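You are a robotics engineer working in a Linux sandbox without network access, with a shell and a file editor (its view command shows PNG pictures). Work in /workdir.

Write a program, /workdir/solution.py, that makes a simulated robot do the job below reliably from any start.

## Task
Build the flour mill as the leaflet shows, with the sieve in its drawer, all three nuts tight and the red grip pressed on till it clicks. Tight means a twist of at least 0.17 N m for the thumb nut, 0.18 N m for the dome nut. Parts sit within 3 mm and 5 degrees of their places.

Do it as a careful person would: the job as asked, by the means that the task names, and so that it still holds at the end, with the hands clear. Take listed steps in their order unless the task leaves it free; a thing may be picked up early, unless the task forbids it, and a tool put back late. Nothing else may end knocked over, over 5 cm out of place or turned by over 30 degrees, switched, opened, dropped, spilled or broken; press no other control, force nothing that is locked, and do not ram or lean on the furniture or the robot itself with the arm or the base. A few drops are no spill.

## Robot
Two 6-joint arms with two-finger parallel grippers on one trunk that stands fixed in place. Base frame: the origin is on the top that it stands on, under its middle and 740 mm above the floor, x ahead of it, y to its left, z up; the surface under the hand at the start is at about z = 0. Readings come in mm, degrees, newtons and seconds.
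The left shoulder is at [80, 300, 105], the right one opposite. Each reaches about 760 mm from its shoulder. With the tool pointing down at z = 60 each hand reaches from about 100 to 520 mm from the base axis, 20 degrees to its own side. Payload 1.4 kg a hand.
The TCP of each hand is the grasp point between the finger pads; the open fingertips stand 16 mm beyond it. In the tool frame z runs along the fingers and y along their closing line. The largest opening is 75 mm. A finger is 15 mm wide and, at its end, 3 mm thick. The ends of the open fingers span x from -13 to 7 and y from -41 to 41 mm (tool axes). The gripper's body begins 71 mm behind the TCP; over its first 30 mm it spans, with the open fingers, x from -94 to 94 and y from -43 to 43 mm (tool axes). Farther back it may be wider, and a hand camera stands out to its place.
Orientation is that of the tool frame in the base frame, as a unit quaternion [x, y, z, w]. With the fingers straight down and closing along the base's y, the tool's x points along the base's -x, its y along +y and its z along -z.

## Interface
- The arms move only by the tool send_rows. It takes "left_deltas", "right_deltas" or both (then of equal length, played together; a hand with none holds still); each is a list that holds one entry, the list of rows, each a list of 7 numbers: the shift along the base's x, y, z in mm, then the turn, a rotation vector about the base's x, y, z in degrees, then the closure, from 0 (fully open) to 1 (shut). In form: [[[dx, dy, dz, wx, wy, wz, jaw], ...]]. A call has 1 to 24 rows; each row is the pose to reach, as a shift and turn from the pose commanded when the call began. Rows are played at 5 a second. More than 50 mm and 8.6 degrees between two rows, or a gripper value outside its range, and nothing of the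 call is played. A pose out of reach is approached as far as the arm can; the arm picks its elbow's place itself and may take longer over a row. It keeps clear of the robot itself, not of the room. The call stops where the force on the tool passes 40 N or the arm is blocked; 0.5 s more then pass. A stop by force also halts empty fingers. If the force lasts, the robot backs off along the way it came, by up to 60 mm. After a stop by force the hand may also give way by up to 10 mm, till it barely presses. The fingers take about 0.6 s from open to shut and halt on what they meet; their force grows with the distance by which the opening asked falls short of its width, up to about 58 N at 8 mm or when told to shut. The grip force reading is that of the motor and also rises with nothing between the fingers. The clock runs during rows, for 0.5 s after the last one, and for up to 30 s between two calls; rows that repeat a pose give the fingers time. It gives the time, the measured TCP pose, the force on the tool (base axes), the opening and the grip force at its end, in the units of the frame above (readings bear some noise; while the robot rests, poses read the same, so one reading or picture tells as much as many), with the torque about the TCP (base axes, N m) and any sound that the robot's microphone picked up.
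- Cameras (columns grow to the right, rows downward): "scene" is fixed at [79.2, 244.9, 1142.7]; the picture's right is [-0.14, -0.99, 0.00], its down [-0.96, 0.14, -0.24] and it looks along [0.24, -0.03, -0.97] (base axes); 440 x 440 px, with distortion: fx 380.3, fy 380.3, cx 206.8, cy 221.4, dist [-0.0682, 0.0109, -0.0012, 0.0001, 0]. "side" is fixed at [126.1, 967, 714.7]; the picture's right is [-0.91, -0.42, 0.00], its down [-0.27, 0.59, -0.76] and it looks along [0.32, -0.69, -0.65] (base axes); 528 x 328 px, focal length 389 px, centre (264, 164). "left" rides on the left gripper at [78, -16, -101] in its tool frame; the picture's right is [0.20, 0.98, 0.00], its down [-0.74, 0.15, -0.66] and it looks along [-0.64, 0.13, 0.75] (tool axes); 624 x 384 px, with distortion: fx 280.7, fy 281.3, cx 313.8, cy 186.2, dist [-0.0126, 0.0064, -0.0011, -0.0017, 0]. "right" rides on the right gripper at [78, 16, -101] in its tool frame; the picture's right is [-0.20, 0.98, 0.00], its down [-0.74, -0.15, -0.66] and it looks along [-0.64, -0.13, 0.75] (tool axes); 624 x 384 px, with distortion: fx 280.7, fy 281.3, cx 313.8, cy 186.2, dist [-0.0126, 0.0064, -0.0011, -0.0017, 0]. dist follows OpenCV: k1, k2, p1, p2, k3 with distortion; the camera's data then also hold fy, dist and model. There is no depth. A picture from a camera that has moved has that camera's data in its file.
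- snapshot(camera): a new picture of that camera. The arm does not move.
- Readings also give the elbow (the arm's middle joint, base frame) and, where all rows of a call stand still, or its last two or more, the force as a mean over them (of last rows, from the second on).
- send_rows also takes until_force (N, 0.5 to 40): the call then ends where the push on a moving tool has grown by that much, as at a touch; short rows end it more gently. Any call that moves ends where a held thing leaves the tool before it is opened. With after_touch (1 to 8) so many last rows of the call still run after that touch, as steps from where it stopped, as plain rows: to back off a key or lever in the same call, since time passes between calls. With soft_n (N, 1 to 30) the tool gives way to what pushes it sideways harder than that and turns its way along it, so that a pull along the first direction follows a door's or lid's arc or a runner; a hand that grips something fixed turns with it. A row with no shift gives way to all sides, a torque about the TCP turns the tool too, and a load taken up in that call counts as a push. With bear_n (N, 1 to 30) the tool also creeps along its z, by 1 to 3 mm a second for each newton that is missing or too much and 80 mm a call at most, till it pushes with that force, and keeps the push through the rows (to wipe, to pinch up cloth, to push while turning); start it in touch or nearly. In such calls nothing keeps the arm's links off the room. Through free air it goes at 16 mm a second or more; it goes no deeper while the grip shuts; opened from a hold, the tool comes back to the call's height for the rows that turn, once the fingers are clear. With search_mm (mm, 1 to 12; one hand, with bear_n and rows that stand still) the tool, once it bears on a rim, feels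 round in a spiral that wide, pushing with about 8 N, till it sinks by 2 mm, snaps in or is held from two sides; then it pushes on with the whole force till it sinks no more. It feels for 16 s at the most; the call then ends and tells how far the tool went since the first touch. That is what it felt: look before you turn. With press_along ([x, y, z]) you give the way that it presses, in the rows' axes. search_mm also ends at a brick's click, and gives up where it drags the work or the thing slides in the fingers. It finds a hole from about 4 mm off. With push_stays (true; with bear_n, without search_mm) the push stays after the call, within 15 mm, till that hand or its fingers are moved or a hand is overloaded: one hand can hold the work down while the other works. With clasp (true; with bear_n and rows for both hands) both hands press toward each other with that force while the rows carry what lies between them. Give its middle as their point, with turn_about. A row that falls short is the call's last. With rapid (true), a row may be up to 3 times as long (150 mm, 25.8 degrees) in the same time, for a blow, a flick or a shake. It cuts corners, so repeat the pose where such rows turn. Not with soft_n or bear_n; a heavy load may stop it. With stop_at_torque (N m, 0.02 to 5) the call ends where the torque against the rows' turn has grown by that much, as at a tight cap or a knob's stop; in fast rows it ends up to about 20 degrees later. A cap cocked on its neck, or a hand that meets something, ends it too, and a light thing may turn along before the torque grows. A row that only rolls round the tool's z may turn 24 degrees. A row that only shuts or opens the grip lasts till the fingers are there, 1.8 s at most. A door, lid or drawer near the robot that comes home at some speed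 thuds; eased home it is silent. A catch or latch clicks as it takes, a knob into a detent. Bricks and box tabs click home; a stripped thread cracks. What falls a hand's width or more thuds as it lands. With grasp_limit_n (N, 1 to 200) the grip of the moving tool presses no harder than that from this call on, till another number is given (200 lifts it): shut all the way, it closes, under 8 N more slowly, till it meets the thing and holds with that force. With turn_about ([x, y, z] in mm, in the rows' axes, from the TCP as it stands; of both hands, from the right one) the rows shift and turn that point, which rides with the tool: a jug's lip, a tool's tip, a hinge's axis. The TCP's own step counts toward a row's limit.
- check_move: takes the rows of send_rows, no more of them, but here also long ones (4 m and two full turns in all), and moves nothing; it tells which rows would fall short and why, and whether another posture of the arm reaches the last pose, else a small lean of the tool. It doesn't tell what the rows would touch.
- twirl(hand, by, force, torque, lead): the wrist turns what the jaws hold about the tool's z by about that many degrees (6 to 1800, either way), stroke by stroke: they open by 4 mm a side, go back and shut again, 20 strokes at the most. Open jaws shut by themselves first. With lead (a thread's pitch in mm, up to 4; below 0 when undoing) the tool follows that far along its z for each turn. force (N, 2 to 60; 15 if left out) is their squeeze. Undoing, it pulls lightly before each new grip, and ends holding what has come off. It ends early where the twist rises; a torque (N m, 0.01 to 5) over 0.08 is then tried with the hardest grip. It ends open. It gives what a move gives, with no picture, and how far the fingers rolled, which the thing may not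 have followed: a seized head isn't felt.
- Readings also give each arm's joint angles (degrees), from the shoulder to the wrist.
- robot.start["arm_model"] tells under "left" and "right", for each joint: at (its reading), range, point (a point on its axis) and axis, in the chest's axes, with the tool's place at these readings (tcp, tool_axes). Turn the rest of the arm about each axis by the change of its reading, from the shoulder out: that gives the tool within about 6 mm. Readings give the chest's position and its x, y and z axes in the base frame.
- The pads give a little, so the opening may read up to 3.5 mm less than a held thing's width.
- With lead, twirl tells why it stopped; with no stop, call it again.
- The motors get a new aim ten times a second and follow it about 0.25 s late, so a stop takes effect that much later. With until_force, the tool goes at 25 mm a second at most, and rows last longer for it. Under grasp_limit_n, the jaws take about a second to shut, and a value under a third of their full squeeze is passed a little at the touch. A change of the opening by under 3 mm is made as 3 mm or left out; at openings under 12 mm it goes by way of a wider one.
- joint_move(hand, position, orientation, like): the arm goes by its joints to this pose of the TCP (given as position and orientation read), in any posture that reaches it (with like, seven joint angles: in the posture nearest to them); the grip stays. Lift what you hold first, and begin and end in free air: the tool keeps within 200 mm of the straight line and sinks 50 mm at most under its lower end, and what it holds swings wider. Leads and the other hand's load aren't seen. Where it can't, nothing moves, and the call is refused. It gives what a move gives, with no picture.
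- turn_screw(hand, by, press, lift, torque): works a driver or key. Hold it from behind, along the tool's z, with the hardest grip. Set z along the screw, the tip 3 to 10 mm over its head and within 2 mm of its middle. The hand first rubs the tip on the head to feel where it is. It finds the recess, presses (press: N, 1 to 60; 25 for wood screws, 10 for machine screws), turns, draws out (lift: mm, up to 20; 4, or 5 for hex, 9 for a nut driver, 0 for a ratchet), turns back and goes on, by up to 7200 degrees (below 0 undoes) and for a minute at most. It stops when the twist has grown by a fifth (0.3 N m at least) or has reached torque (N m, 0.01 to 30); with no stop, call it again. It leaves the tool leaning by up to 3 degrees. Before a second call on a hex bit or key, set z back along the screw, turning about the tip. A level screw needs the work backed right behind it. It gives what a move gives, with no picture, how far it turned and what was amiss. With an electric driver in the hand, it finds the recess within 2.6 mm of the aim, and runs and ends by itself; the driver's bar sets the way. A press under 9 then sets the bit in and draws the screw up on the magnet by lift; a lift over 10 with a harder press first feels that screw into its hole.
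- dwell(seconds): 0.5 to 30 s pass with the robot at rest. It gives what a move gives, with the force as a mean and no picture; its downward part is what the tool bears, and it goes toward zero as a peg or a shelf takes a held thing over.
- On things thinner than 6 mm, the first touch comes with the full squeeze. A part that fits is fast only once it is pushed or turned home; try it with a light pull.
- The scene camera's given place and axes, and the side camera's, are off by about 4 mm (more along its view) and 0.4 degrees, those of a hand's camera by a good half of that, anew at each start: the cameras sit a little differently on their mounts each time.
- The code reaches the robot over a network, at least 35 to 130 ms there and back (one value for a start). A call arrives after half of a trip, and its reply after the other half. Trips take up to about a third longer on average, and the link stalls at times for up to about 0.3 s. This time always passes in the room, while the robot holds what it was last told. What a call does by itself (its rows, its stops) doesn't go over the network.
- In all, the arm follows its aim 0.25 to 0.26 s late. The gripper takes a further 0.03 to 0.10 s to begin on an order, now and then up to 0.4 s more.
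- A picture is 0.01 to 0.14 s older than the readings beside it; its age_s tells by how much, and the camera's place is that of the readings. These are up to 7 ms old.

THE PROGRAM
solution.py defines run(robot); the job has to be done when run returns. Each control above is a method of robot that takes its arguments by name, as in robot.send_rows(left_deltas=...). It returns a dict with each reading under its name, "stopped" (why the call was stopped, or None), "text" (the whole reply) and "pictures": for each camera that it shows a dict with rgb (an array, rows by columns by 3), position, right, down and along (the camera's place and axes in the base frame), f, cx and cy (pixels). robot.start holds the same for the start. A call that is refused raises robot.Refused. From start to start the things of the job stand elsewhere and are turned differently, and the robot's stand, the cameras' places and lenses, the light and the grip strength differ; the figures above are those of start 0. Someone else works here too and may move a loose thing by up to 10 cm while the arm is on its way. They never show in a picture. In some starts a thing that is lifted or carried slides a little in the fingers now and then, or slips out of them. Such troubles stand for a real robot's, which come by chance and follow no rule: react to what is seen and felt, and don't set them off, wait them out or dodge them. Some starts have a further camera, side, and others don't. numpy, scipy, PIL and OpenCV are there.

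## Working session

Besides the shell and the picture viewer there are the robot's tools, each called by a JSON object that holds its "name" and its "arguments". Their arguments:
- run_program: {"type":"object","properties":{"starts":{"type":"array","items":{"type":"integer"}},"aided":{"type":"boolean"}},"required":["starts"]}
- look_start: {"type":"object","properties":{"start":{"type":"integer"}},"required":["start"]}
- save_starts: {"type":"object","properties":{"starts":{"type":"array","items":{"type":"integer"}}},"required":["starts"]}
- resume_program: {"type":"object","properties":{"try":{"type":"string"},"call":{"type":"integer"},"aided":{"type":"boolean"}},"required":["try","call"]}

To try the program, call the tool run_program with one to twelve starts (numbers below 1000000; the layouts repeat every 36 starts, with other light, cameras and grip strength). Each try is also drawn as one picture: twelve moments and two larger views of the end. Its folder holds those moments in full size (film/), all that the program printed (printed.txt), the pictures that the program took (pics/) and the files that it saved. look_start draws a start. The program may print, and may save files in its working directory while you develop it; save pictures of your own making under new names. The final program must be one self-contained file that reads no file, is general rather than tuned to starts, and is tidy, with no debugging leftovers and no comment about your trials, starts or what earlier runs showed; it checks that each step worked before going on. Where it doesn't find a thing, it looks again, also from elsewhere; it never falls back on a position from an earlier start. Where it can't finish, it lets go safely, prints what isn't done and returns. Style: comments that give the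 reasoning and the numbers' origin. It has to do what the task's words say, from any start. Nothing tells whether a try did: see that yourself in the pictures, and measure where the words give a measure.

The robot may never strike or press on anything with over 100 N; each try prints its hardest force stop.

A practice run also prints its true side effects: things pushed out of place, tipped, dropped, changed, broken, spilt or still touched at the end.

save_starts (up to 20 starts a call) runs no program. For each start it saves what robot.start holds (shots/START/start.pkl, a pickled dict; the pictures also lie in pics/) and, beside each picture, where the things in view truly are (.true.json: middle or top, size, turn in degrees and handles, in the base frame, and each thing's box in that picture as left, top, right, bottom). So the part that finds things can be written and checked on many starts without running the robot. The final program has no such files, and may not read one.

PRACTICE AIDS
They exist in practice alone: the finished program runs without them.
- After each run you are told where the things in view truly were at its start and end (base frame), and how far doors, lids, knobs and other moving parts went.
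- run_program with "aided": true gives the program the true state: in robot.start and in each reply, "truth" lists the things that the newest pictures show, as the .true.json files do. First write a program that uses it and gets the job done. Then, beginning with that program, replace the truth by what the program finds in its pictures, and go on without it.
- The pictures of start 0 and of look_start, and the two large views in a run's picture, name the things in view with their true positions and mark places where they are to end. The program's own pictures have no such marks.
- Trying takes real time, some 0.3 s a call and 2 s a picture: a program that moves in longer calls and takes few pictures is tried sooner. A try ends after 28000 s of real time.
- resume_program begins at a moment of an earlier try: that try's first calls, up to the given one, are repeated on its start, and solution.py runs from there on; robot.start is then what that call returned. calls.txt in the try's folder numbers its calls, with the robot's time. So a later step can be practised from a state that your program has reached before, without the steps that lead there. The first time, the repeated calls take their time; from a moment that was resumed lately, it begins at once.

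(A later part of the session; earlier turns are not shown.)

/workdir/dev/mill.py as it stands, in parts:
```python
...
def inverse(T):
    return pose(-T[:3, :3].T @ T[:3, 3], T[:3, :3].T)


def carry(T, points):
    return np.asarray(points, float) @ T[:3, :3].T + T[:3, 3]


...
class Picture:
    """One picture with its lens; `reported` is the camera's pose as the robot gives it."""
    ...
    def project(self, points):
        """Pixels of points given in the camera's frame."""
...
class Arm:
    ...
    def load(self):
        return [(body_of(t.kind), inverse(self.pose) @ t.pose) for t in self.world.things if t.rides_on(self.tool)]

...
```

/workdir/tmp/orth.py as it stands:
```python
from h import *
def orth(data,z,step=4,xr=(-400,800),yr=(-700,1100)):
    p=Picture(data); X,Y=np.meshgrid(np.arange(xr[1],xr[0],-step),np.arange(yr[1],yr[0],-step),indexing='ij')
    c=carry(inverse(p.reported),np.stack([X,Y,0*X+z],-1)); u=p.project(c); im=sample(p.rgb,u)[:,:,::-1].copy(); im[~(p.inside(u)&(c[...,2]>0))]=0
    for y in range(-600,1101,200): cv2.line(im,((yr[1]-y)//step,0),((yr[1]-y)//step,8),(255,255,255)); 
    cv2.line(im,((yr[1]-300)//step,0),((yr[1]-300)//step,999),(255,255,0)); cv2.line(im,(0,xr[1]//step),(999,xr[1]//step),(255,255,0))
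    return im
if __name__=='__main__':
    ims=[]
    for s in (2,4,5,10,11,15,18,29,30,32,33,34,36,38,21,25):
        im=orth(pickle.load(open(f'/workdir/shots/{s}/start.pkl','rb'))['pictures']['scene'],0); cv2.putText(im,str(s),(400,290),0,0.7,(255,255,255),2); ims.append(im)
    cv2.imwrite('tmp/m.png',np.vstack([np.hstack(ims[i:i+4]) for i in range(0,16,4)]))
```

{"name": "run_program", "arguments": {"starts": [36,37,38,39,40,41,42,43,44,45,46,47], "aided": true}}

```text
start 36: the program ran to its end; ended at 37 s after 21 calls; force stops 0; side effects: none; picture: runs/042_start36/film.png
truly, at the start (base frame, mm): mill case middle [398.0, 226.0, 85.0], turned -91.0 degrees; flour drawer middle [185.0, 432.0, 24.0], turned 13.0 degrees; flour sieve middle [353.0, 386.0, 10.0], turned 175.0 degrees; mill shaft middle [480.0, 94.0, 72.0], turned -89.0 degrees; grinding cone middle [227.0, 244.0, 13.0], turned 120.0 degrees; grinding ring middle [264.0, 83.0, 14.0], turned 20.0 degrees; mill hopper middle [476.0, -16.0, 23.0], turned -91.0 degrees; pillar middle [368.0, 91.0, 41.0], turned -89.0 degrees; pillar middle [424.0, 93.0, 41.0], turned -89.0 degrees; bridge bar middle [390.0, 584.0, 5.0], turned 3.0 degrees; bearing bush middle [154.0, 114.0, 9.0], turned 124.0 degrees; copper spacer middle [450.0, -101.0, 5.0], turned -49.0 degrees; crank middle [607.0, 546.0, 12.0], turned 104.0 degrees; thumb nut middle [309.0, 2.0, 6.0], turned -82.0 degrees; thumb nut middle [372.0, -57.0, 6.0], turned -23.0 degrees; dome nut middle [208.0, -104.0, 12.0], turned -16.0 degrees
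truly, at the end (base frame, mm): mill case middle [398.0, 226.0, 85.0], turned -91.0 degrees; flour drawer middle [185.0, 432.0, 24.0], turned 13.0 degrees; flour sieve middle [353.0, 386.0, 10.0], turned 175.0 degrees; mill shaft middle [480.0, 94.0, 72.0], turned -89.0 degrees; grinding cone middle [227.0, 244.0, 13.0], turned 120.0 degrees; grinding ring middle [264.0, 83.0, 14.0], turned 20.0 degrees; mill hopper middle [476.0, -16.0, 23.0], turned -91.0 degrees; pillar middle [368.0, 91.0, 41.0], turned -89.0 degrees; pillar middle [424.0, 93.0, 41.0], turned -89.0 degrees; bridge bar middle [390.0, 584.0, 5.0], turned 3.0 degrees; bearing bush middle [154.0, 114.0, 9.0], turned 124.0 degrees; copper spacer middle [450.0, -101.0, 5.0], turned -49.0 degrees; crank middle [607.0, 546.0, 12.0], turned 104.0 degrees; thumb nut middle [309.0, 2.0, 6.0], turned -82.0 degrees; thumb nut middle [372.0, -57.0, 6.0], turned -23.0 degrees; dome nut middle [208.0, -104.0, 12.0], turned -16.0 degrees
real 18.721930742263794 from 1798367549.7351534 sim 36.8

start 37: the program ran to its end; ended at 37 s after 21 calls; force stops 0; side effects: none; picture: runs/042_start37/film.png
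truly, at the start (base frame, mm): mill case middle [423.0, 29.0, 85.0], turned -96.0 degrees; flour drawer middle [219.0, 224.0, 24.0], turned -76.0 degrees; flour sieve middle [623.0, 333.0, 10.0], turned 81.0 degrees; mill shaft middle [423.0, -105.0, 72.0], turned -87.0 degrees; grinding cone middle [224.0, -126.0, 13.0], turned 29.0 degrees; grinding ring middle [144.0, 12.0, 14.0], turned 51.0 degrees; mill hopper middle [562.0, -258.0, 23.0], turned 5.0 degrees; pillar middle [311.0, -110.0, 41.0], turned -87.0 degrees; pillar middle [367.0, -107.0, 41.0], turned -87.0 degrees; bridge bar middle [308.0, 365.0, 5.0], turned -5.0 degrees; bearing bush middle [228.0, -70.0, 9.0], turned 104.0 degrees; copper spacer middle [147.0, -194.0, 5.0], turned -98.0 degrees; crank middle [435.0, 317.0, 12.0], turned -86.0 degrees; thumb nut middle [276.0, -13.0, 6.0], turned -99.0 degrees; thumb nut middle [134.0, -98.0, 6.0], turned 139.0 degrees; dome nut middle [485.0, -113.0, 12.0], turned -117.0 degrees
truly, at the end (base frame, mm): mill case middle [423.0, 29.0, 85.0], turned -96.0 degrees; flour drawer middle [219.0, 224.0, 24.0], turned -76.0 degrees; flour sieve middle [623.0, 333.0, 10.0], turned 81.0 degrees; mill shaft middle [423.0, -105.0, 72.0], turned -87.0 degrees; grinding cone middle [224.0, -126.0, 13.0], turned 29.0 degrees; grinding ring middle [144.0, 12.0, 14.0], turned 51.0 degrees; mill hopper middle [562.0, -258.0, 23.0], turned 5.0 degrees; pillar middle [311.0, -110.0, 41.0], turned -87.0 degrees; pillar middle [367.0, -107.0, 41.0], turned -87.0 degrees; bridge bar middle [308.0, 365.0, 5.0], turned -5.0 degrees; bearing bush middle [228.0, -70.0, 9.0], turned 104.0 degrees; copper spacer middle [147.0, -194.0, 5.0], turned -98.0 degrees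; crank middle [435.0, 317.0, 12.0], turned -86.0 degrees; thumb nut middle [276.0, -13.0, 6.0], turned -99.0 degrees; thumb nut middle [134.0, -98.0, 6.0], turned 139.0 degrees; dome nut middle [485.0, -113.0, 12.0], turned -117.0 degrees
real 18.633615016937256 from 1798367549.1268651 sim 36.5

start 38: the program ran to its end; ended at 37 s after 21 calls; force stops 0; side effects: none; picture: runs/042_start38/film.png
truly, at the start (base frame, mm): mill case middle [390.0, 35.0, 85.0], turned -90.0 degrees; flour drawer middle [261.0, 215.0, 24.0], turned -176.0 degrees; flour sieve middle [397.0, 230.0, 10.0], turned -89.0 degrees; mill shaft middle [471.0, -128.0, 72.0], turned -94.0 degrees; grinding cone middle [176.0, 1.0, 13.0], turned 177.0 degrees; grinding ring middle [251.0, -93.0, 14.0], turned 39.0 degrees; mill hopper middle [438.0, -276.0, 23.0], turned -78.0 degrees; pillar middle [359.0, -120.0, 41.0], turned -94.0 degrees; pillar middle [415.0, -124.0, 41.0], turned -94.0 degrees; bridge bar middle [331.0, 349.0, 5.0], turned 162.0 degrees; bearing bush middle [109.0, -6.0, 9.0], turned 165.0 degrees; copper spacer middle [332.0, -264.0, 5.0], turned 1.0 degrees; crank middle [535.0, 362.0, 12.0], turned 1.0 degrees; thumb nut middle [244.0, -5.0, 6.0], turned -169.0 degrees; thumb nut middle [247.0, -205.0, 6.0], turned 102.0 degrees; dome nut middle [277.0, 72.0, 12.0], turned -112.0 degrees
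truly, at the end (base frame, mm): mill case middle [390.0, 35.0, 85.0], turned -90.0 degrees; flour drawer middle [261.0, 215.0, 24.0], turned -176.0 degrees; flour sieve middle [397.0, 230.0, 10.0], turned -89.0 degrees; mill shaft middle [471.0, -128.0, 72.0], turned -94.0 degrees; grinding cone middle [176.0, 1.0, 13.0], turned 177.0 degrees; grinding ring middle [251.0, -93.0, 14.0], turned 39.0 degrees; mill hopper middle [438.0, -276.0, 23.0], turned -78.0 degrees; pillar middle [359.0, -120.0, 41.0], turned -94.0 degrees; pillar middle [415.0, -124.0, 41.0], turned -94.0 degrees; bridge bar middle [331.0, 349.0, 5.0], turned 162.0 degrees; bearing bush middle [109.0, -6.0, 9.0], turned 165.0 degrees; copper spacer middle [332.0, -264.0, 5.0], turned 1.0 degrees; crank middle [535.0, 362.0, 12.0], turned 1.0 degrees; thumb nut middle [244.0, -5.0, 6.0], turned -169.0 degrees; thumb nut middle [247.0, -205.0, 6.0], turned 102.0 degrees; dome nut middle [277.0, 72.0, 12.0], turned -112.0 degrees
real 18.67365789413452 from 1798367545.978209 sim 37.1

start 39: the program ran to its end; ended at 37 s after 21 calls; force stops 0; side effects: none; picture: runs/042_start39/film.png
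truly, at the start (base frame, mm): mill case middle [390.0, 73.0, 85.0], turned -93.0 degrees; flour drawer middle [217.0, 225.0, 24.0], turned 98.0 degrees; flour sieve middle [416.0, 240.0, 10.0], turned 166.0 degrees; mill shaft middle [447.0, -56.0, 72.0], turned -92.0 degrees; grinding cone middle [451.0, -261.0, 13.0], turned 145.0 degrees; grinding ring middle [246.0, -44.0, 14.0], turned -176.0 degrees; mill hopper middle [462.0, -148.0, 23.0], turned -92.0 degrees; pillar middle [335.0, -52.0, 41.0], turned -92.0 degrees; pillar middle [391.0, -54.0, 41.0], turned -92.0 degrees; bridge bar middle [349.0, 363.0, 5.0], turned 155.0 degrees; bearing bush middle [147.0, 38.0, 9.0], turned 139.0 degrees; copper spacer middle [368.0, -171.0, 5.0], turned 21.0 degrees; crank middle [598.0, 385.0, 12.0], turned -180.0 degrees; thumb nut middle [309.0, -139.0, 6.0], turned -102.0 degrees; thumb nut middle [497.0, 65.0, 6.0], turned -1.0 degrees; dome nut middle [230.0, 48.0, 12.0], turned 121.0 degrees
truly, at the end (base frame, mm): mill case middle [390.0, 73.0, 85.0], turned -93.0 degrees; flour drawer middle [217.0, 225.0, 24.0], turned 98.0 degrees; flour sieve middle [416.0, 240.0, 10.0], turned 166.0 degrees; mill shaft middle [447.0, -56.0, 72.0], turned -92.0 degrees; grinding cone middle [451.0, -261.0, 13.0], turned 145.0 degrees; grinding ring middle [246.0, -44.0, 14.0], turned -176.0 degrees; mill hopper middle [462.0, -148.0, 23.0], turned -92.0 degrees; pillar middle [335.0, -52.0, 41.0], turned -92.0 degrees; pillar middle [391.0, -54.0, 41.0], turned -92.0 degrees; bridge bar middle [349.0, 363.0, 5.0], turned 155.0 degrees; bearing bush middle [147.0, 38.0, 9.0], turned 139.0 degrees; copper spacer middle [368.0, -171.0, 5.0], turned 21.0 degrees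; crank middle [598.0, 385.0, 12.0], turned -180.0 degrees; thumb nut middle [309.0, -139.0, 6.0], turned -102.0 degrees; thumb nut middle [497.0, 65.0, 6.0], turned -1.0 degrees; dome nut middle [230.0, 48.0, 12.0], turned 121.0 degrees
real 18.271833658218384 from 1798367560.791696 sim 36.6

start 40: the program ran to its end; ended at 36 s after 21 calls; force stops 0; side effects: none; picture: runs/042_start40/film.png
truly, at the start (base frame, mm): mill case middle [429.0, 138.0, 85.0], turned -87.0 degrees; flour drawer middle [223.0, 237.0, 24.0], turned 109.0 degrees; flour sieve middle [370.0, 323.0, 10.0], turned -178.0 degrees; mill shaft middle [484.0, -1.0, 72.0], turned -87.0 degrees; grinding cone middle [244.0, -26.0, 13.0], turned -117.0 degrees; grinding ring middle [337.0, -122.0, 14.0], turned 51.0 degrees; mill hopper middle [461.0, -114.0, 23.0], turned -103.0 degrees; pillar middle [373.0, -7.0, 41.0], turned -87.0 degrees; pillar middle [429.0, -4.0, 41.0], turned -87.0 degrees; bridge bar middle [196.0, 426.0, 5.0], turned -35.0 degrees; bearing bush middle [388.0, -211.0, 9.0], turned -68.0 degrees; copper spacer middle [107.0, -127.0, 5.0], turned -11.0 degrees; crank middle [539.0, 401.0, 12.0], turned 70.0 degrees; thumb nut middle [246.0, 119.0, 6.0], turned -50.0 degrees; thumb nut middle [183.0, -198.0, 6.0], turned 136.0 degrees; dome nut middle [477.0, -212.0, 12.0], turned 77.0 degrees
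truly, at the end (base frame, mm): mill case middle [429.0, 138.0, 85.0], turned -87.0 degrees; flour drawer middle [223.0, 237.0, 24.0], turned 109.0 degrees; flour sieve middle [370.0, 323.0, 10.0], turned -178.0 degrees; mill shaft middle [484.0, -1.0, 72.0], turned -87.0 degrees; grinding cone middle [244.0, -26.0, 13.0], turned -117.0 degrees; grinding ring middle [337.0, -122.0, 14.0], turned 51.0 degrees; mill hopper middle [461.0, -114.0, 23.0], turned -103.0 degrees; pillar middle [373.0, -7.0, 41.0], turned -87.0 degrees; pillar middle [429.0, -4.0, 41.0], turned -87.0 degrees; bridge bar middle [196.0, 426.0, 5.0], turned -35.0 degrees; bearing bush middle [388.0, -211.0, 9.0], turned -68.0 degrees; copper spacer middle [107.0, -127.0, 5.0], turned -11.0 degrees; crank middle [539.0, 401.0, 12.0], turned 70.0 degrees; thumb nut middle [246.0, 119.0, 6.0], turned -50.0 degrees; thumb nut middle [183.0, -198.0, 6.0], turned 136.0 degrees; dome nut middle [477.0, -212.0, 12.0], turned 77.0 degrees
real 16.59779119491577 from 1798367562.7958286 sim 35.8

start 41: the program ran to its end; ended at 38 s after 21 calls; force stops 0; side effects: none; picture: runs/042_start41/film.png
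truly, at the start (base frame, mm): mill case middle [261.0, 333.0, 85.0], turned 103.0 degrees; flour drawer middle [312.0, 517.0, 24.0], turned -179.0 degrees; flour sieve middle [448.0, 363.0, 10.0], turned 5.0 degrees; mill shaft middle [479.0, 200.0, 72.0], turned -85.0 degrees; grinding cone middle [76.0, 139.0, 13.0], turned -93.0 degrees; grinding ring middle [376.0, 92.0, 14.0], turned -102.0 degrees; mill hopper middle [528.0, 42.0, 23.0], turned -148.0 degrees; pillar middle [368.0, 189.0, 41.0], turned -85.0 degrees; pillar middle [423.0, 194.0, 41.0], turned -85.0 degrees; bridge bar middle [133.0, 558.0, 5.0], turned 39.0 degrees; bearing bush middle [137.0, 91.0, 9.0], turned 66.0 degrees; copper spacer middle [299.0, 43.0, 5.0], turned -170.0 degrees; crank middle [516.0, 651.0, 12.0], turned -125.0 degrees; thumb nut middle [226.0, 180.0, 6.0], turned -63.0 degrees; thumb nut middle [423.0, -5.0, 6.0], turned 98.0 degrees; dome nut middle [441.0, 273.0, 12.0], turned -179.0 degrees
truly, at the end (base frame, mm): mill case middle [261.0, 333.0, 85.0], turned 103.0 degrees; flour drawer middle [312.0, 517.0, 24.0], turned -179.0 degrees; flour sieve middle [448.0, 363.0, 10.0], turned 5.0 degrees; mill shaft middle [479.0, 200.0, 72.0], turned -85.0 degrees; grinding cone middle [76.0, 139.0, 13.0], turned -93.0 degrees; grinding ring middle [376.0, 92.0, 14.0], turned -102.0 degrees; mill hopper middle [528.0, 42.0, 23.0], turned -148.0 degrees; pillar middle [368.0, 189.0, 41.0], turned -85.0 degrees; pillar middle [423.0, 194.0, 41.0], turned -85.0 degrees; bridge bar middle [133.0, 558.0, 5.0], turned 39.0 degrees; bearing bush middle [137.0, 91.0, 9.0], turned 66.0 degrees; copper spacer middle [299.0, 43.0, 5.0], turned -170.0 degrees; crank middle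 [516.0, 651.0, 12.0], turned -125.0 degrees; thumb nut middle [226.0, 180.0, 6.0], turned -63.0 degrees; thumb nut middle [423.0, -5.0, 6.0], turned 98.0 degrees; dome nut middle [441.0, 273.0, 12.0], turned -179.0 degrees
real 16.945761680603027 from 1798367562.5601985 sim 37.1

start 42: the program ran to its end; ended at 37 s after 21 calls; force stops 0; side effects: none; picture: runs/042_start42/film.png
truly, at the start (base frame, mm): mill case middle [420.0, 32.0, 85.0], turned -88.0 degrees; flour drawer middle [186.0, 149.0, 24.0], turned 135.0 degrees; flour sieve middle [427.0, 182.0, 10.0], turned 81.0 degrees; mill shaft middle [471.0, -102.0, 72.0], turned -89.0 degrees; grinding cone middle [425.0, -207.0, 13.0], turned -139.0 degrees; grinding ring middle [126.0, -14.0, 14.0], turned -98.0 degrees; mill hopper middle [536.0, -281.0, 23.0], turned 109.0 degrees; pillar middle [359.0, -104.0, 41.0], turned -89.0 degrees; pillar middle [415.0, -103.0, 41.0], turned -89.0 degrees; bridge bar middle [258.0, 313.0, 5.0], turned -1.0 degrees; bearing bush middle [259.0, -65.0, 9.0], turned 9.0 degrees; copper spacer middle [307.0, 25.0, 5.0], turned -173.0 degrees; crank middle [498.0, 310.0, 12.0], turned 137.0 degrees; thumb nut middle [164.0, -85.0, 6.0], turned 22.0 degrees; thumb nut middle [326.0, -164.0, 6.0], turned 47.0 degrees; dome nut middle [358.0, -216.0, 12.0], turned -142.0 degrees
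truly, at the end (base frame, mm): mill case middle [420.0, 32.0, 85.0], turned -88.0 degrees; flour drawer middle [186.0, 149.0, 24.0], turned 135.0 degrees; flour sieve middle [427.0, 182.0, 10.0], turned 81.0 degrees; mill shaft middle [471.0, -102.0, 72.0], turned -89.0 degrees; grinding cone middle [425.0, -207.0, 13.0], turned -139.0 degrees; grinding ring middle [126.0, -14.0, 14.0], turned -98.0 degrees; mill hopper middle [536.0, -281.0, 23.0], turned 109.0 degrees; pillar middle [359.0, -104.0, 41.0], turned -89.0 degrees; pillar middle [415.0, -103.0, 41.0], turned -89.0 degrees; bridge bar middle [258.0, 313.0, 5.0], turned -1.0 degrees; bearing bush middle [259.0, -65.0, 9.0], turned 9.0 degrees; copper spacer middle [307.0, 25.0, 5.0], turned -173.0 degrees; crank middle [498.0, 310.0, 12.0], turned 137.0 degrees; thumb nut middle [164.0, -85.0, 6.0], turned 22.0 degrees; thumb nut middle [326.0, -164.0, 6.0], turned 47.0 degrees; dome nut middle [358.0, -216.0, 12.0], turned -142.0 degrees
real 19.280790090560913 from 1798367538.018379 sim 36.3

start 43: the program ran to its end; ended at 37 s after 21 calls; force stops 0; side effects: none; picture: runs/042_start43/film.png
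truly, at the start (base frame, mm): mill case middle [406.0, 38.0, 85.0], turned -97.0 degrees; flour drawer middle [262.0, 231.0, 24.0], turned -100.0 degrees; flour sieve middle [417.0, 266.0, 10.0], turned -93.0 degrees; mill shaft middle [449.0, -111.0, 72.0], turned -95.0 degrees; grinding cone middle [272.0, 19.0, 13.0], turned 114.0 degrees; grinding ring middle [156.0, -209.0, 14.0], turned -112.0 degrees; mill hopper middle [588.0, -270.0, 23.0], turned -3.0 degrees; pillar middle [337.0, -101.0, 41.0], turned -95.0 degrees; pillar middle [393.0, -106.0, 41.0], turned -95.0 degrees; bridge bar middle [407.0, 374.0, 5.0], turned 1.0 degrees; bearing bush middle [154.0, -1.0, 9.0], turned -161.0 degrees; copper spacer middle [210.0, -113.0, 5.0], turned 82.0 degrees; crank middle [601.0, 335.0, 12.0], turned 86.0 degrees; thumb nut middle [388.0, -237.0, 6.0], turned -94.0 degrees; thumb nut middle [271.0, -157.0, 6.0], turned -155.0 degrees; dome nut middle [212.0, 56.0, 12.0], turned -37.0 degrees
truly, at the end (base frame, mm): mill case middle [406.0, 38.0, 85.0], turned -97.0 degrees; flour drawer middle [262.0, 231.0, 24.0], turned -100.0 degrees; flour sieve middle [417.0, 266.0, 10.0], turned -93.0 degrees; mill shaft middle [449.0, -111.0, 72.0], turned -95.0 degrees; grinding cone middle [272.0, 19.0, 13.0], turned 114.0 degrees; grinding ring middle [156.0, -209.0, 14.0], turned -112.0 degrees; mill hopper middle [588.0, -270.0, 23.0], turned -3.0 degrees; pillar middle [337.0, -101.0, 41.0], turned -95.0 degrees; pillar middle [393.0, -106.0, 41.0], turned -95.0 degrees; bridge bar middle [407.0, 374.0, 5.0], turned 1.0 degrees; bearing bush middle [154.0, -1.0, 9.0], turned -161.0 degrees; copper spacer middle [210.0, -113.0, 5.0], turned 82.0 degrees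; crank middle [601.0, 335.0, 12.0], turned 86.0 degrees; thumb nut middle [388.0, -237.0, 6.0], turned -94.0 degrees; thumb nut middle [271.0, -157.0, 6.0], turned -155.0 degrees; dome nut middle [212.0, 56.0, 12.0], turned -37.0 degrees
real 18.855144500732422 from 1798367547.9966075 sim 36.5

start 44: the program ran to its end; ended at 37 s after 21 calls; force stops 0; side effects: none; picture: runs/042_start44/film.png
truly, at the start (base frame, mm): mill case middle [423.0, 41.0, 85.0], turned -100.0 degrees; flour drawer middle [207.0, 61.0, 24.0], turned -130.0 degrees; flour sieve middle [396.0, 260.0, 10.0], turned -172.0 degrees; mill shaft middle [456.0, -89.0, 72.0], turned -88.0 degrees; grinding cone middle [134.0, -147.0, 13.0], turned -149.0 degrees; grinding ring middle [364.0, -173.0, 14.0], turned -93.0 degrees; mill hopper middle [518.0, -277.0, 23.0], turned -21.0 degrees; pillar middle [344.0, -94.0, 41.0], turned -88.0 degrees; pillar middle [400.0, -91.0, 41.0], turned -88.0 degrees; bridge bar middle [271.0, 273.0, 5.0], turned 110.0 degrees; bearing bush middle [258.0, -88.0, 9.0], turned 97.0 degrees; copper spacer middle [255.0, -167.0, 5.0], turned -171.0 degrees; crank middle [407.0, 361.0, 12.0], turned -173.0 degrees; thumb nut middle [114.0, -215.0, 6.0], turned -21.0 degrees; thumb nut middle [437.0, -184.0, 6.0], turned -81.0 degrees; dome nut middle [144.0, -85.0, 12.0], turned -137.0 degrees
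truly, at the end (base frame, mm): mill case middle [423.0, 41.0, 85.0], turned -100.0 degrees; flour drawer middle [207.0, 61.0, 24.0], turned -130.0 degrees; flour sieve middle [396.0, 260.0, 10.0], turned -172.0 degrees; mill shaft middle [456.0, -89.0, 72.0], turned -88.0 degrees; grinding cone middle [134.0, -147.0, 13.0], turned -149.0 degrees; grinding ring middle [364.0, -173.0, 14.0], turned -93.0 degrees; mill hopper middle [518.0, -277.0, 23.0], turned -21.0 degrees; pillar middle [344.0, -94.0, 41.0], turned -88.0 degrees; pillar middle [400.0, -91.0, 41.0], turned -88.0 degrees; bridge bar middle [271.0, 273.0, 5.0], turned 110.0 degrees; bearing bush middle [258.0, -88.0, 9.0], turned 97.0 degrees; copper spacer middle [255.0, -167.0, 5.0], turned -171.0 degrees; crank middle [407.0, 361.0, 12.0], turned -173.0 degrees; thumb nut middle [114.0, -215.0, 6.0], turned -21.0 degrees; thumb nut middle [437.0, -184.0, 6.0], turned -81.0 degrees; dome nut middle [144.0, -85.0, 12.0], turned -137.0 degrees
real 19.0260329246521 from 1798367536.5907414 sim 36.7

start 45: the program ran to its end; ended at 36 s after 21 calls; force stops 0; side effects: none; picture: runs/042_start45/film.png
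truly, at the start (base frame, mm): mill case middle [416.0, 40.0, 85.0], turned -101.0 degrees; flour drawer middle [197.0, 226.0, 24.0], turned 175.0 degrees; flour sieve middle [342.0, 238.0, 10.0], turned -28.0 degrees; mill shaft middle [473.0, -106.0, 72.0], turned -86.0 degrees; grinding cone middle [207.0, 77.0, 13.0], turned 136.0 degrees; grinding ring middle [314.0, -223.0, 14.0], turned -106.0 degrees; mill hopper middle [493.0, -241.0, 23.0], turned -1.0 degrees; pillar middle [361.0, -114.0, 41.0], turned -86.0 degrees; pillar middle [417.0, -110.0, 41.0], turned -86.0 degrees; bridge bar middle [415.0, 353.0, 5.0], turned -180.0 degrees; bearing bush middle [275.0, -75.0, 9.0], turned 1.0 degrees; copper spacer middle [252.0, 18.0, 5.0], turned 162.0 degrees; crank middle [567.0, 356.0, 12.0], turned 178.0 degrees; thumb nut middle [231.0, -156.0, 6.0], turned -3.0 degrees; thumb nut middle [274.0, -310.0, 6.0], turned -167.0 degrees; dome nut middle [207.0, -59.0, 12.0], turned 10.0 degrees
truly, at the end (base frame, mm): mill case middle [416.0, 40.0, 85.0], turned -101.0 degrees; flour drawer middle [197.0, 226.0, 24.0], turned 175.0 degrees; flour sieve middle [342.0, 238.0, 10.0], turned -28.0 degrees; mill shaft middle [473.0, -106.0, 72.0], turned -86.0 degrees; grinding cone middle [207.0, 77.0, 13.0], turned 136.0 degrees; grinding ring middle [314.0, -223.0, 14.0], turned -106.0 degrees; mill hopper middle [493.0, -241.0, 23.0], turned -1.0 degrees; pillar middle [361.0, -114.0, 41.0], turned -86.0 degrees; pillar middle [417.0, -110.0, 41.0], turned -86.0 degrees; bridge bar middle [415.0, 353.0, 5.0], turned -180.0 degrees; bearing bush middle [275.0, -75.0, 9.0], turned 1.0 degrees; copper spacer middle [252.0, 18.0, 5.0], turned 162.0 degrees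; crank middle [567.0, 356.0, 12.0], turned 178.0 degrees; thumb nut middle [231.0, -156.0, 6.0], turned -3.0 degrees; thumb nut middle [274.0, -310.0, 6.0], turned -167.0 degrees; dome nut middle [207.0, -59.0, 12.0], turned 10.0 degrees
real 16.785027742385864 from 1798367559.39086 sim 35.8

start 46: the program ran to its end; ended at 37 s after 21 calls; force stops 0; side effects: none; picture: runs/042_start46/film.png
truly, at the start (base frame, mm): mill case middle [389.0, 328.0, 85.0], turned -83.0 degrees; flour drawer middle [157.0, 483.0, 24.0], turned 93.0 degrees; flour sieve middle [322.0, 494.0, 10.0], turned -6.0 degrees; mill shaft middle [481.0, 199.0, 72.0], turned -89.0 degrees; grinding cone middle [199.0, 337.0, 13.0], turned -74.0 degrees; grinding ring middle [264.0, 169.0, 14.0], turned 13.0 degrees; mill hopper middle [486.0, 36.0, 23.0], turned 114.0 degrees; pillar middle [369.0, 197.0, 41.0], turned -89.0 degrees; pillar middle [425.0, 198.0, 41.0], turned -89.0 degrees; bridge bar middle [311.0, 641.0, 5.0], turned -15.0 degrees; bearing bush middle [183.0, -9.0, 9.0], turned 77.0 degrees; copper spacer middle [175.0, 134.0, 5.0], turned 7.0 degrees; crank middle [551.0, 619.0, 12.0], turned -159.0 degrees; thumb nut middle [296.0, 93.0, 6.0], turned -36.0 degrees; thumb nut middle [62.0, 135.0, 6.0], turned -117.0 degrees; dome nut middle [251.0, 258.0, 12.0], turned 36.0 degrees
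truly, at the end (base frame, mm): mill case middle [389.0, 328.0, 85.0], turned -83.0 degrees; flour drawer middle [157.0, 483.0, 24.0], turned 93.0 degrees; flour sieve middle [322.0, 494.0, 10.0], turned -6.0 degrees; mill shaft middle [481.0, 199.0, 72.0], turned -89.0 degrees; grinding cone middle [199.0, 337.0, 13.0], turned -74.0 degrees; grinding ring middle [264.0, 169.0, 14.0], turned 13.0 degrees; mill hopper middle [486.0, 36.0, 23.0], turned 114.0 degrees; pillar middle [369.0, 197.0, 41.0], turned -89.0 degrees; pillar middle [425.0, 198.0, 41.0], turned -89.0 degrees; bridge bar middle [311.0, 641.0, 5.0], turned -15.0 degrees; bearing bush middle [183.0, -9.0, 9.0], turned 77.0 degrees; copper spacer middle [175.0, 134.0, 5.0], turned 7.0 degrees; crank middle [551.0, 619.0, 12.0], turned -159.0 degrees; thumb nut middle [296.0, 93.0, 6.0], turned -36.0 degrees; thumb nut middle [62.0, 135.0, 6.0], turned -117.0 degrees; dome nut middle [251.0, 258.0, 12.0], turned 36.0 degrees
real 18.92206883430481 from 1798367538.3893857 sim 36.3

start 47: the program ran to its end; ended at 38 s after 21 calls; force stops 0; side effects: none; picture: runs/042_start47/film.png
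truly, at the start (base frame, mm): mill case middle [318.0, 160.0, 85.0], turned -90.0 degrees; flour drawer middle [303.0, 319.0, 24.0], turned -84.0 degrees; flour sieve middle [460.0, 315.0, 10.0], turned -90.0 degrees; mill shaft middle [471.0, -32.0, 72.0], turned -92.0 degrees; grinding cone middle [290.0, -20.0, 13.0], turned -86.0 degrees; grinding ring middle [121.0, 114.0, 14.0], turned -21.0 degrees; mill hopper middle [453.0, -168.0, 23.0], turned 155.0 degrees; pillar middle [359.0, -29.0, 41.0], turned -92.0 degrees; pillar middle [415.0, -30.0, 41.0], turned -92.0 degrees; bridge bar middle [189.0, 418.0, 5.0], turned 0.0 degrees; bearing bush middle [486.0, 74.0, 9.0], turned 7.0 degrees; copper spacer middle [165.0, -147.0, 5.0], turned 138.0 degrees; crank middle [463.0, 434.0, 12.0], turned 57.0 degrees; thumb nut middle [469.0, 211.0, 6.0], turned -124.0 degrees; thumb nut middle [415.0, 49.0, 6.0], turned 73.0 degrees; dome nut middle [275.0, 35.0, 12.0], turned -123.0 degrees
truly, at the end (base frame, mm): mill case middle [318.0, 160.0, 85.0], turned -90.0 degrees; flour drawer middle [303.0, 319.0, 24.0], turned -84.0 degrees; flour sieve middle [460.0, 315.0, 10.0], turned -90.0 degrees; mill shaft middle [471.0, -32.0, 72.0], turned -92.0 degrees; grinding cone middle [290.0, -20.0, 13.0], turned -86.0 degrees; grinding ring middle [121.0, 114.0, 14.0], turned -21.0 degrees; mill hopper middle [453.0, -168.0, 23.0], turned 155.0 degrees; pillar middle [359.0, -29.0, 41.0], turned -92.0 degrees; pillar middle [415.0, -30.0, 41.0], turned -92.0 degrees; bridge bar middle [189.0, 418.0, 5.0], turned 0.0 degrees; bearing bush middle [486.0, 74.0, 9.0], turned 7.0 degrees; copper spacer middle [165.0, -147.0, 5.0], turned 138.0 degrees; crank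 middle [463.0, 434.0, 12.0], turned 57.0 degrees; thumb nut middle [469.0, 211.0, 6.0], turned -124.0 degrees; thumb nut middle [415.0, 49.0, 6.0], turned 73.0 degrees; dome nut middle [275.0, 35.0, 12.0], turned -123.0 degrees
real 19.30084800720215 from 1798367536.3537292 sim 37.3
```

```bash
cd /workdir; cat runs/042*/printed.txt
```

```text
real 18.721930742263794 from 1798367549.7351534 sim 36.8
real 18.633615016937256 from 1798367549.1268651 sim 36.5
real 18.67365789413452 from 1798367545.978209 sim 37.1
real 18.271833658218384 from 1798367560.791696 sim 36.6
real 16.59779119491577 from 1798367562.7958286 sim 35.8
real 16.945761680603027 from 1798367562.5601985 sim 37.1
real 19.280790090560913 from 1798367538.018379 sim 36.3
real 18.855144500732422 from 1798367547.9966075 sim 36.5
real 19.0260329246521 from 1798367536.5907414 sim 36.7
real 16.785027742385864 from 1798367559.39086 sim 35.8
real 18.92206883430481 from 1798367538.3893857 sim 36.3
real 19.30084800720215 from 1798367536.3537292 sim 37.3
```

```bash
cd /workdir; export PYTHONPATH=$PYTHONPATH:/workdir/tmp:/workdir/dev:/workdir/src OMP_NUM_THREADS=1; cat > tmp/leaf.py <<'E'
from h import *
from scipy.optimize import least_squares
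# fit (x0,yc,width,length,lean) of the white board to its silhouette corners in several scene pictures
def corners(data,yc):
    p=Picture(data); t=p.tone; tab=np.median(t[150:300,150:300].reshape(-1,3),0)
    d=t-tab; m=((d[...,1]<-0.1)&(d[...,2]<-0.13)&(d[...,0]>0.0)).astype(np.uint8)
    m=cv2.morphologyEx(m,cv2.MORPH_CLOSE,np.ones((5,5))); n,lab=cv2.connectedComponents(m)
    u=p.project(carry(inverse(p.reported),[(560,yc+dy,z) for dy in range(-150,151,20) for z in (50,70,90)])).round().astype(int)
    k=np.bincount(lab[u[:,1],u[:,0]],minlength=2)[1:].argmax()+1
    h=cv2.convexHull(np.argwhere(lab==k)[:,::-1].astype(np.int32))
    for e in range(2,30):
        a=cv2.approxPolyDP(h,e,True)
        if len(a)<=4: break
    return p,a[:,0].astype(float)
for s,yc in ((1,17),(3,17),(6,17),(9,17),(8,17),(7,17)):
    data=pickle.load(open(f'shots/{s}/start.pkl','rb'))['pictures']['scene']; p,c=corners(data,yc)
    def model(v): x0,y,W,L,a=v; return p.project(carry(inverse(p.reported),[(x0+l*math.sin(math.radians(a)),y+k*W/2,l*math.cos(math.radians(a))) for l in (0,L) for k in (-1,1)]))
    r=least_squares(lambda v:(model(v)-c[cdist(model(v),c).argmin(1)]).ravel(),[525,yc,420,297,25],loss='soft_l1'); print(s,r.x,np.abs(r.fun).max().round(1),p.reported[:3,3])
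d=pickle.load(open('runs/042_start47/survey.pkl','rb')); d2=pickle.load(open('runs/042_start41/survey.pkl','rb'))
from orth import orth
cv2.imwrite('tmp/m.png',np.hstack([orth(x['scene'],0,2,(-150,750),(-550,750)) for x in (d,d2)]))
E
python tmp/leaf.py
```

```text
1 [592.   79.9 551.4 260.8  80.6] 12.2 [  35.7  -90.6 1071.7]
3 [533.7  99.9 422.  289.1  34.3] 1.7 [  52.6 -123.7 1039.4]
6 [528.   28.3 421.7 298.7  30.8] 0.7 [  54.5   -2.4 1067.4]
9 [538.4  44.9 418.1 300.3  29.5] 0.4 [  21.4  -14.7 1030.7]
8 [531.   40.  415.7 300.6  29. ] 1.1 [ 334.5  -34.1 1069. ]
7 [539.4  40.  435.3 271.7  31.1] 4.9 [ 548.9    4.2 1093.2]
```

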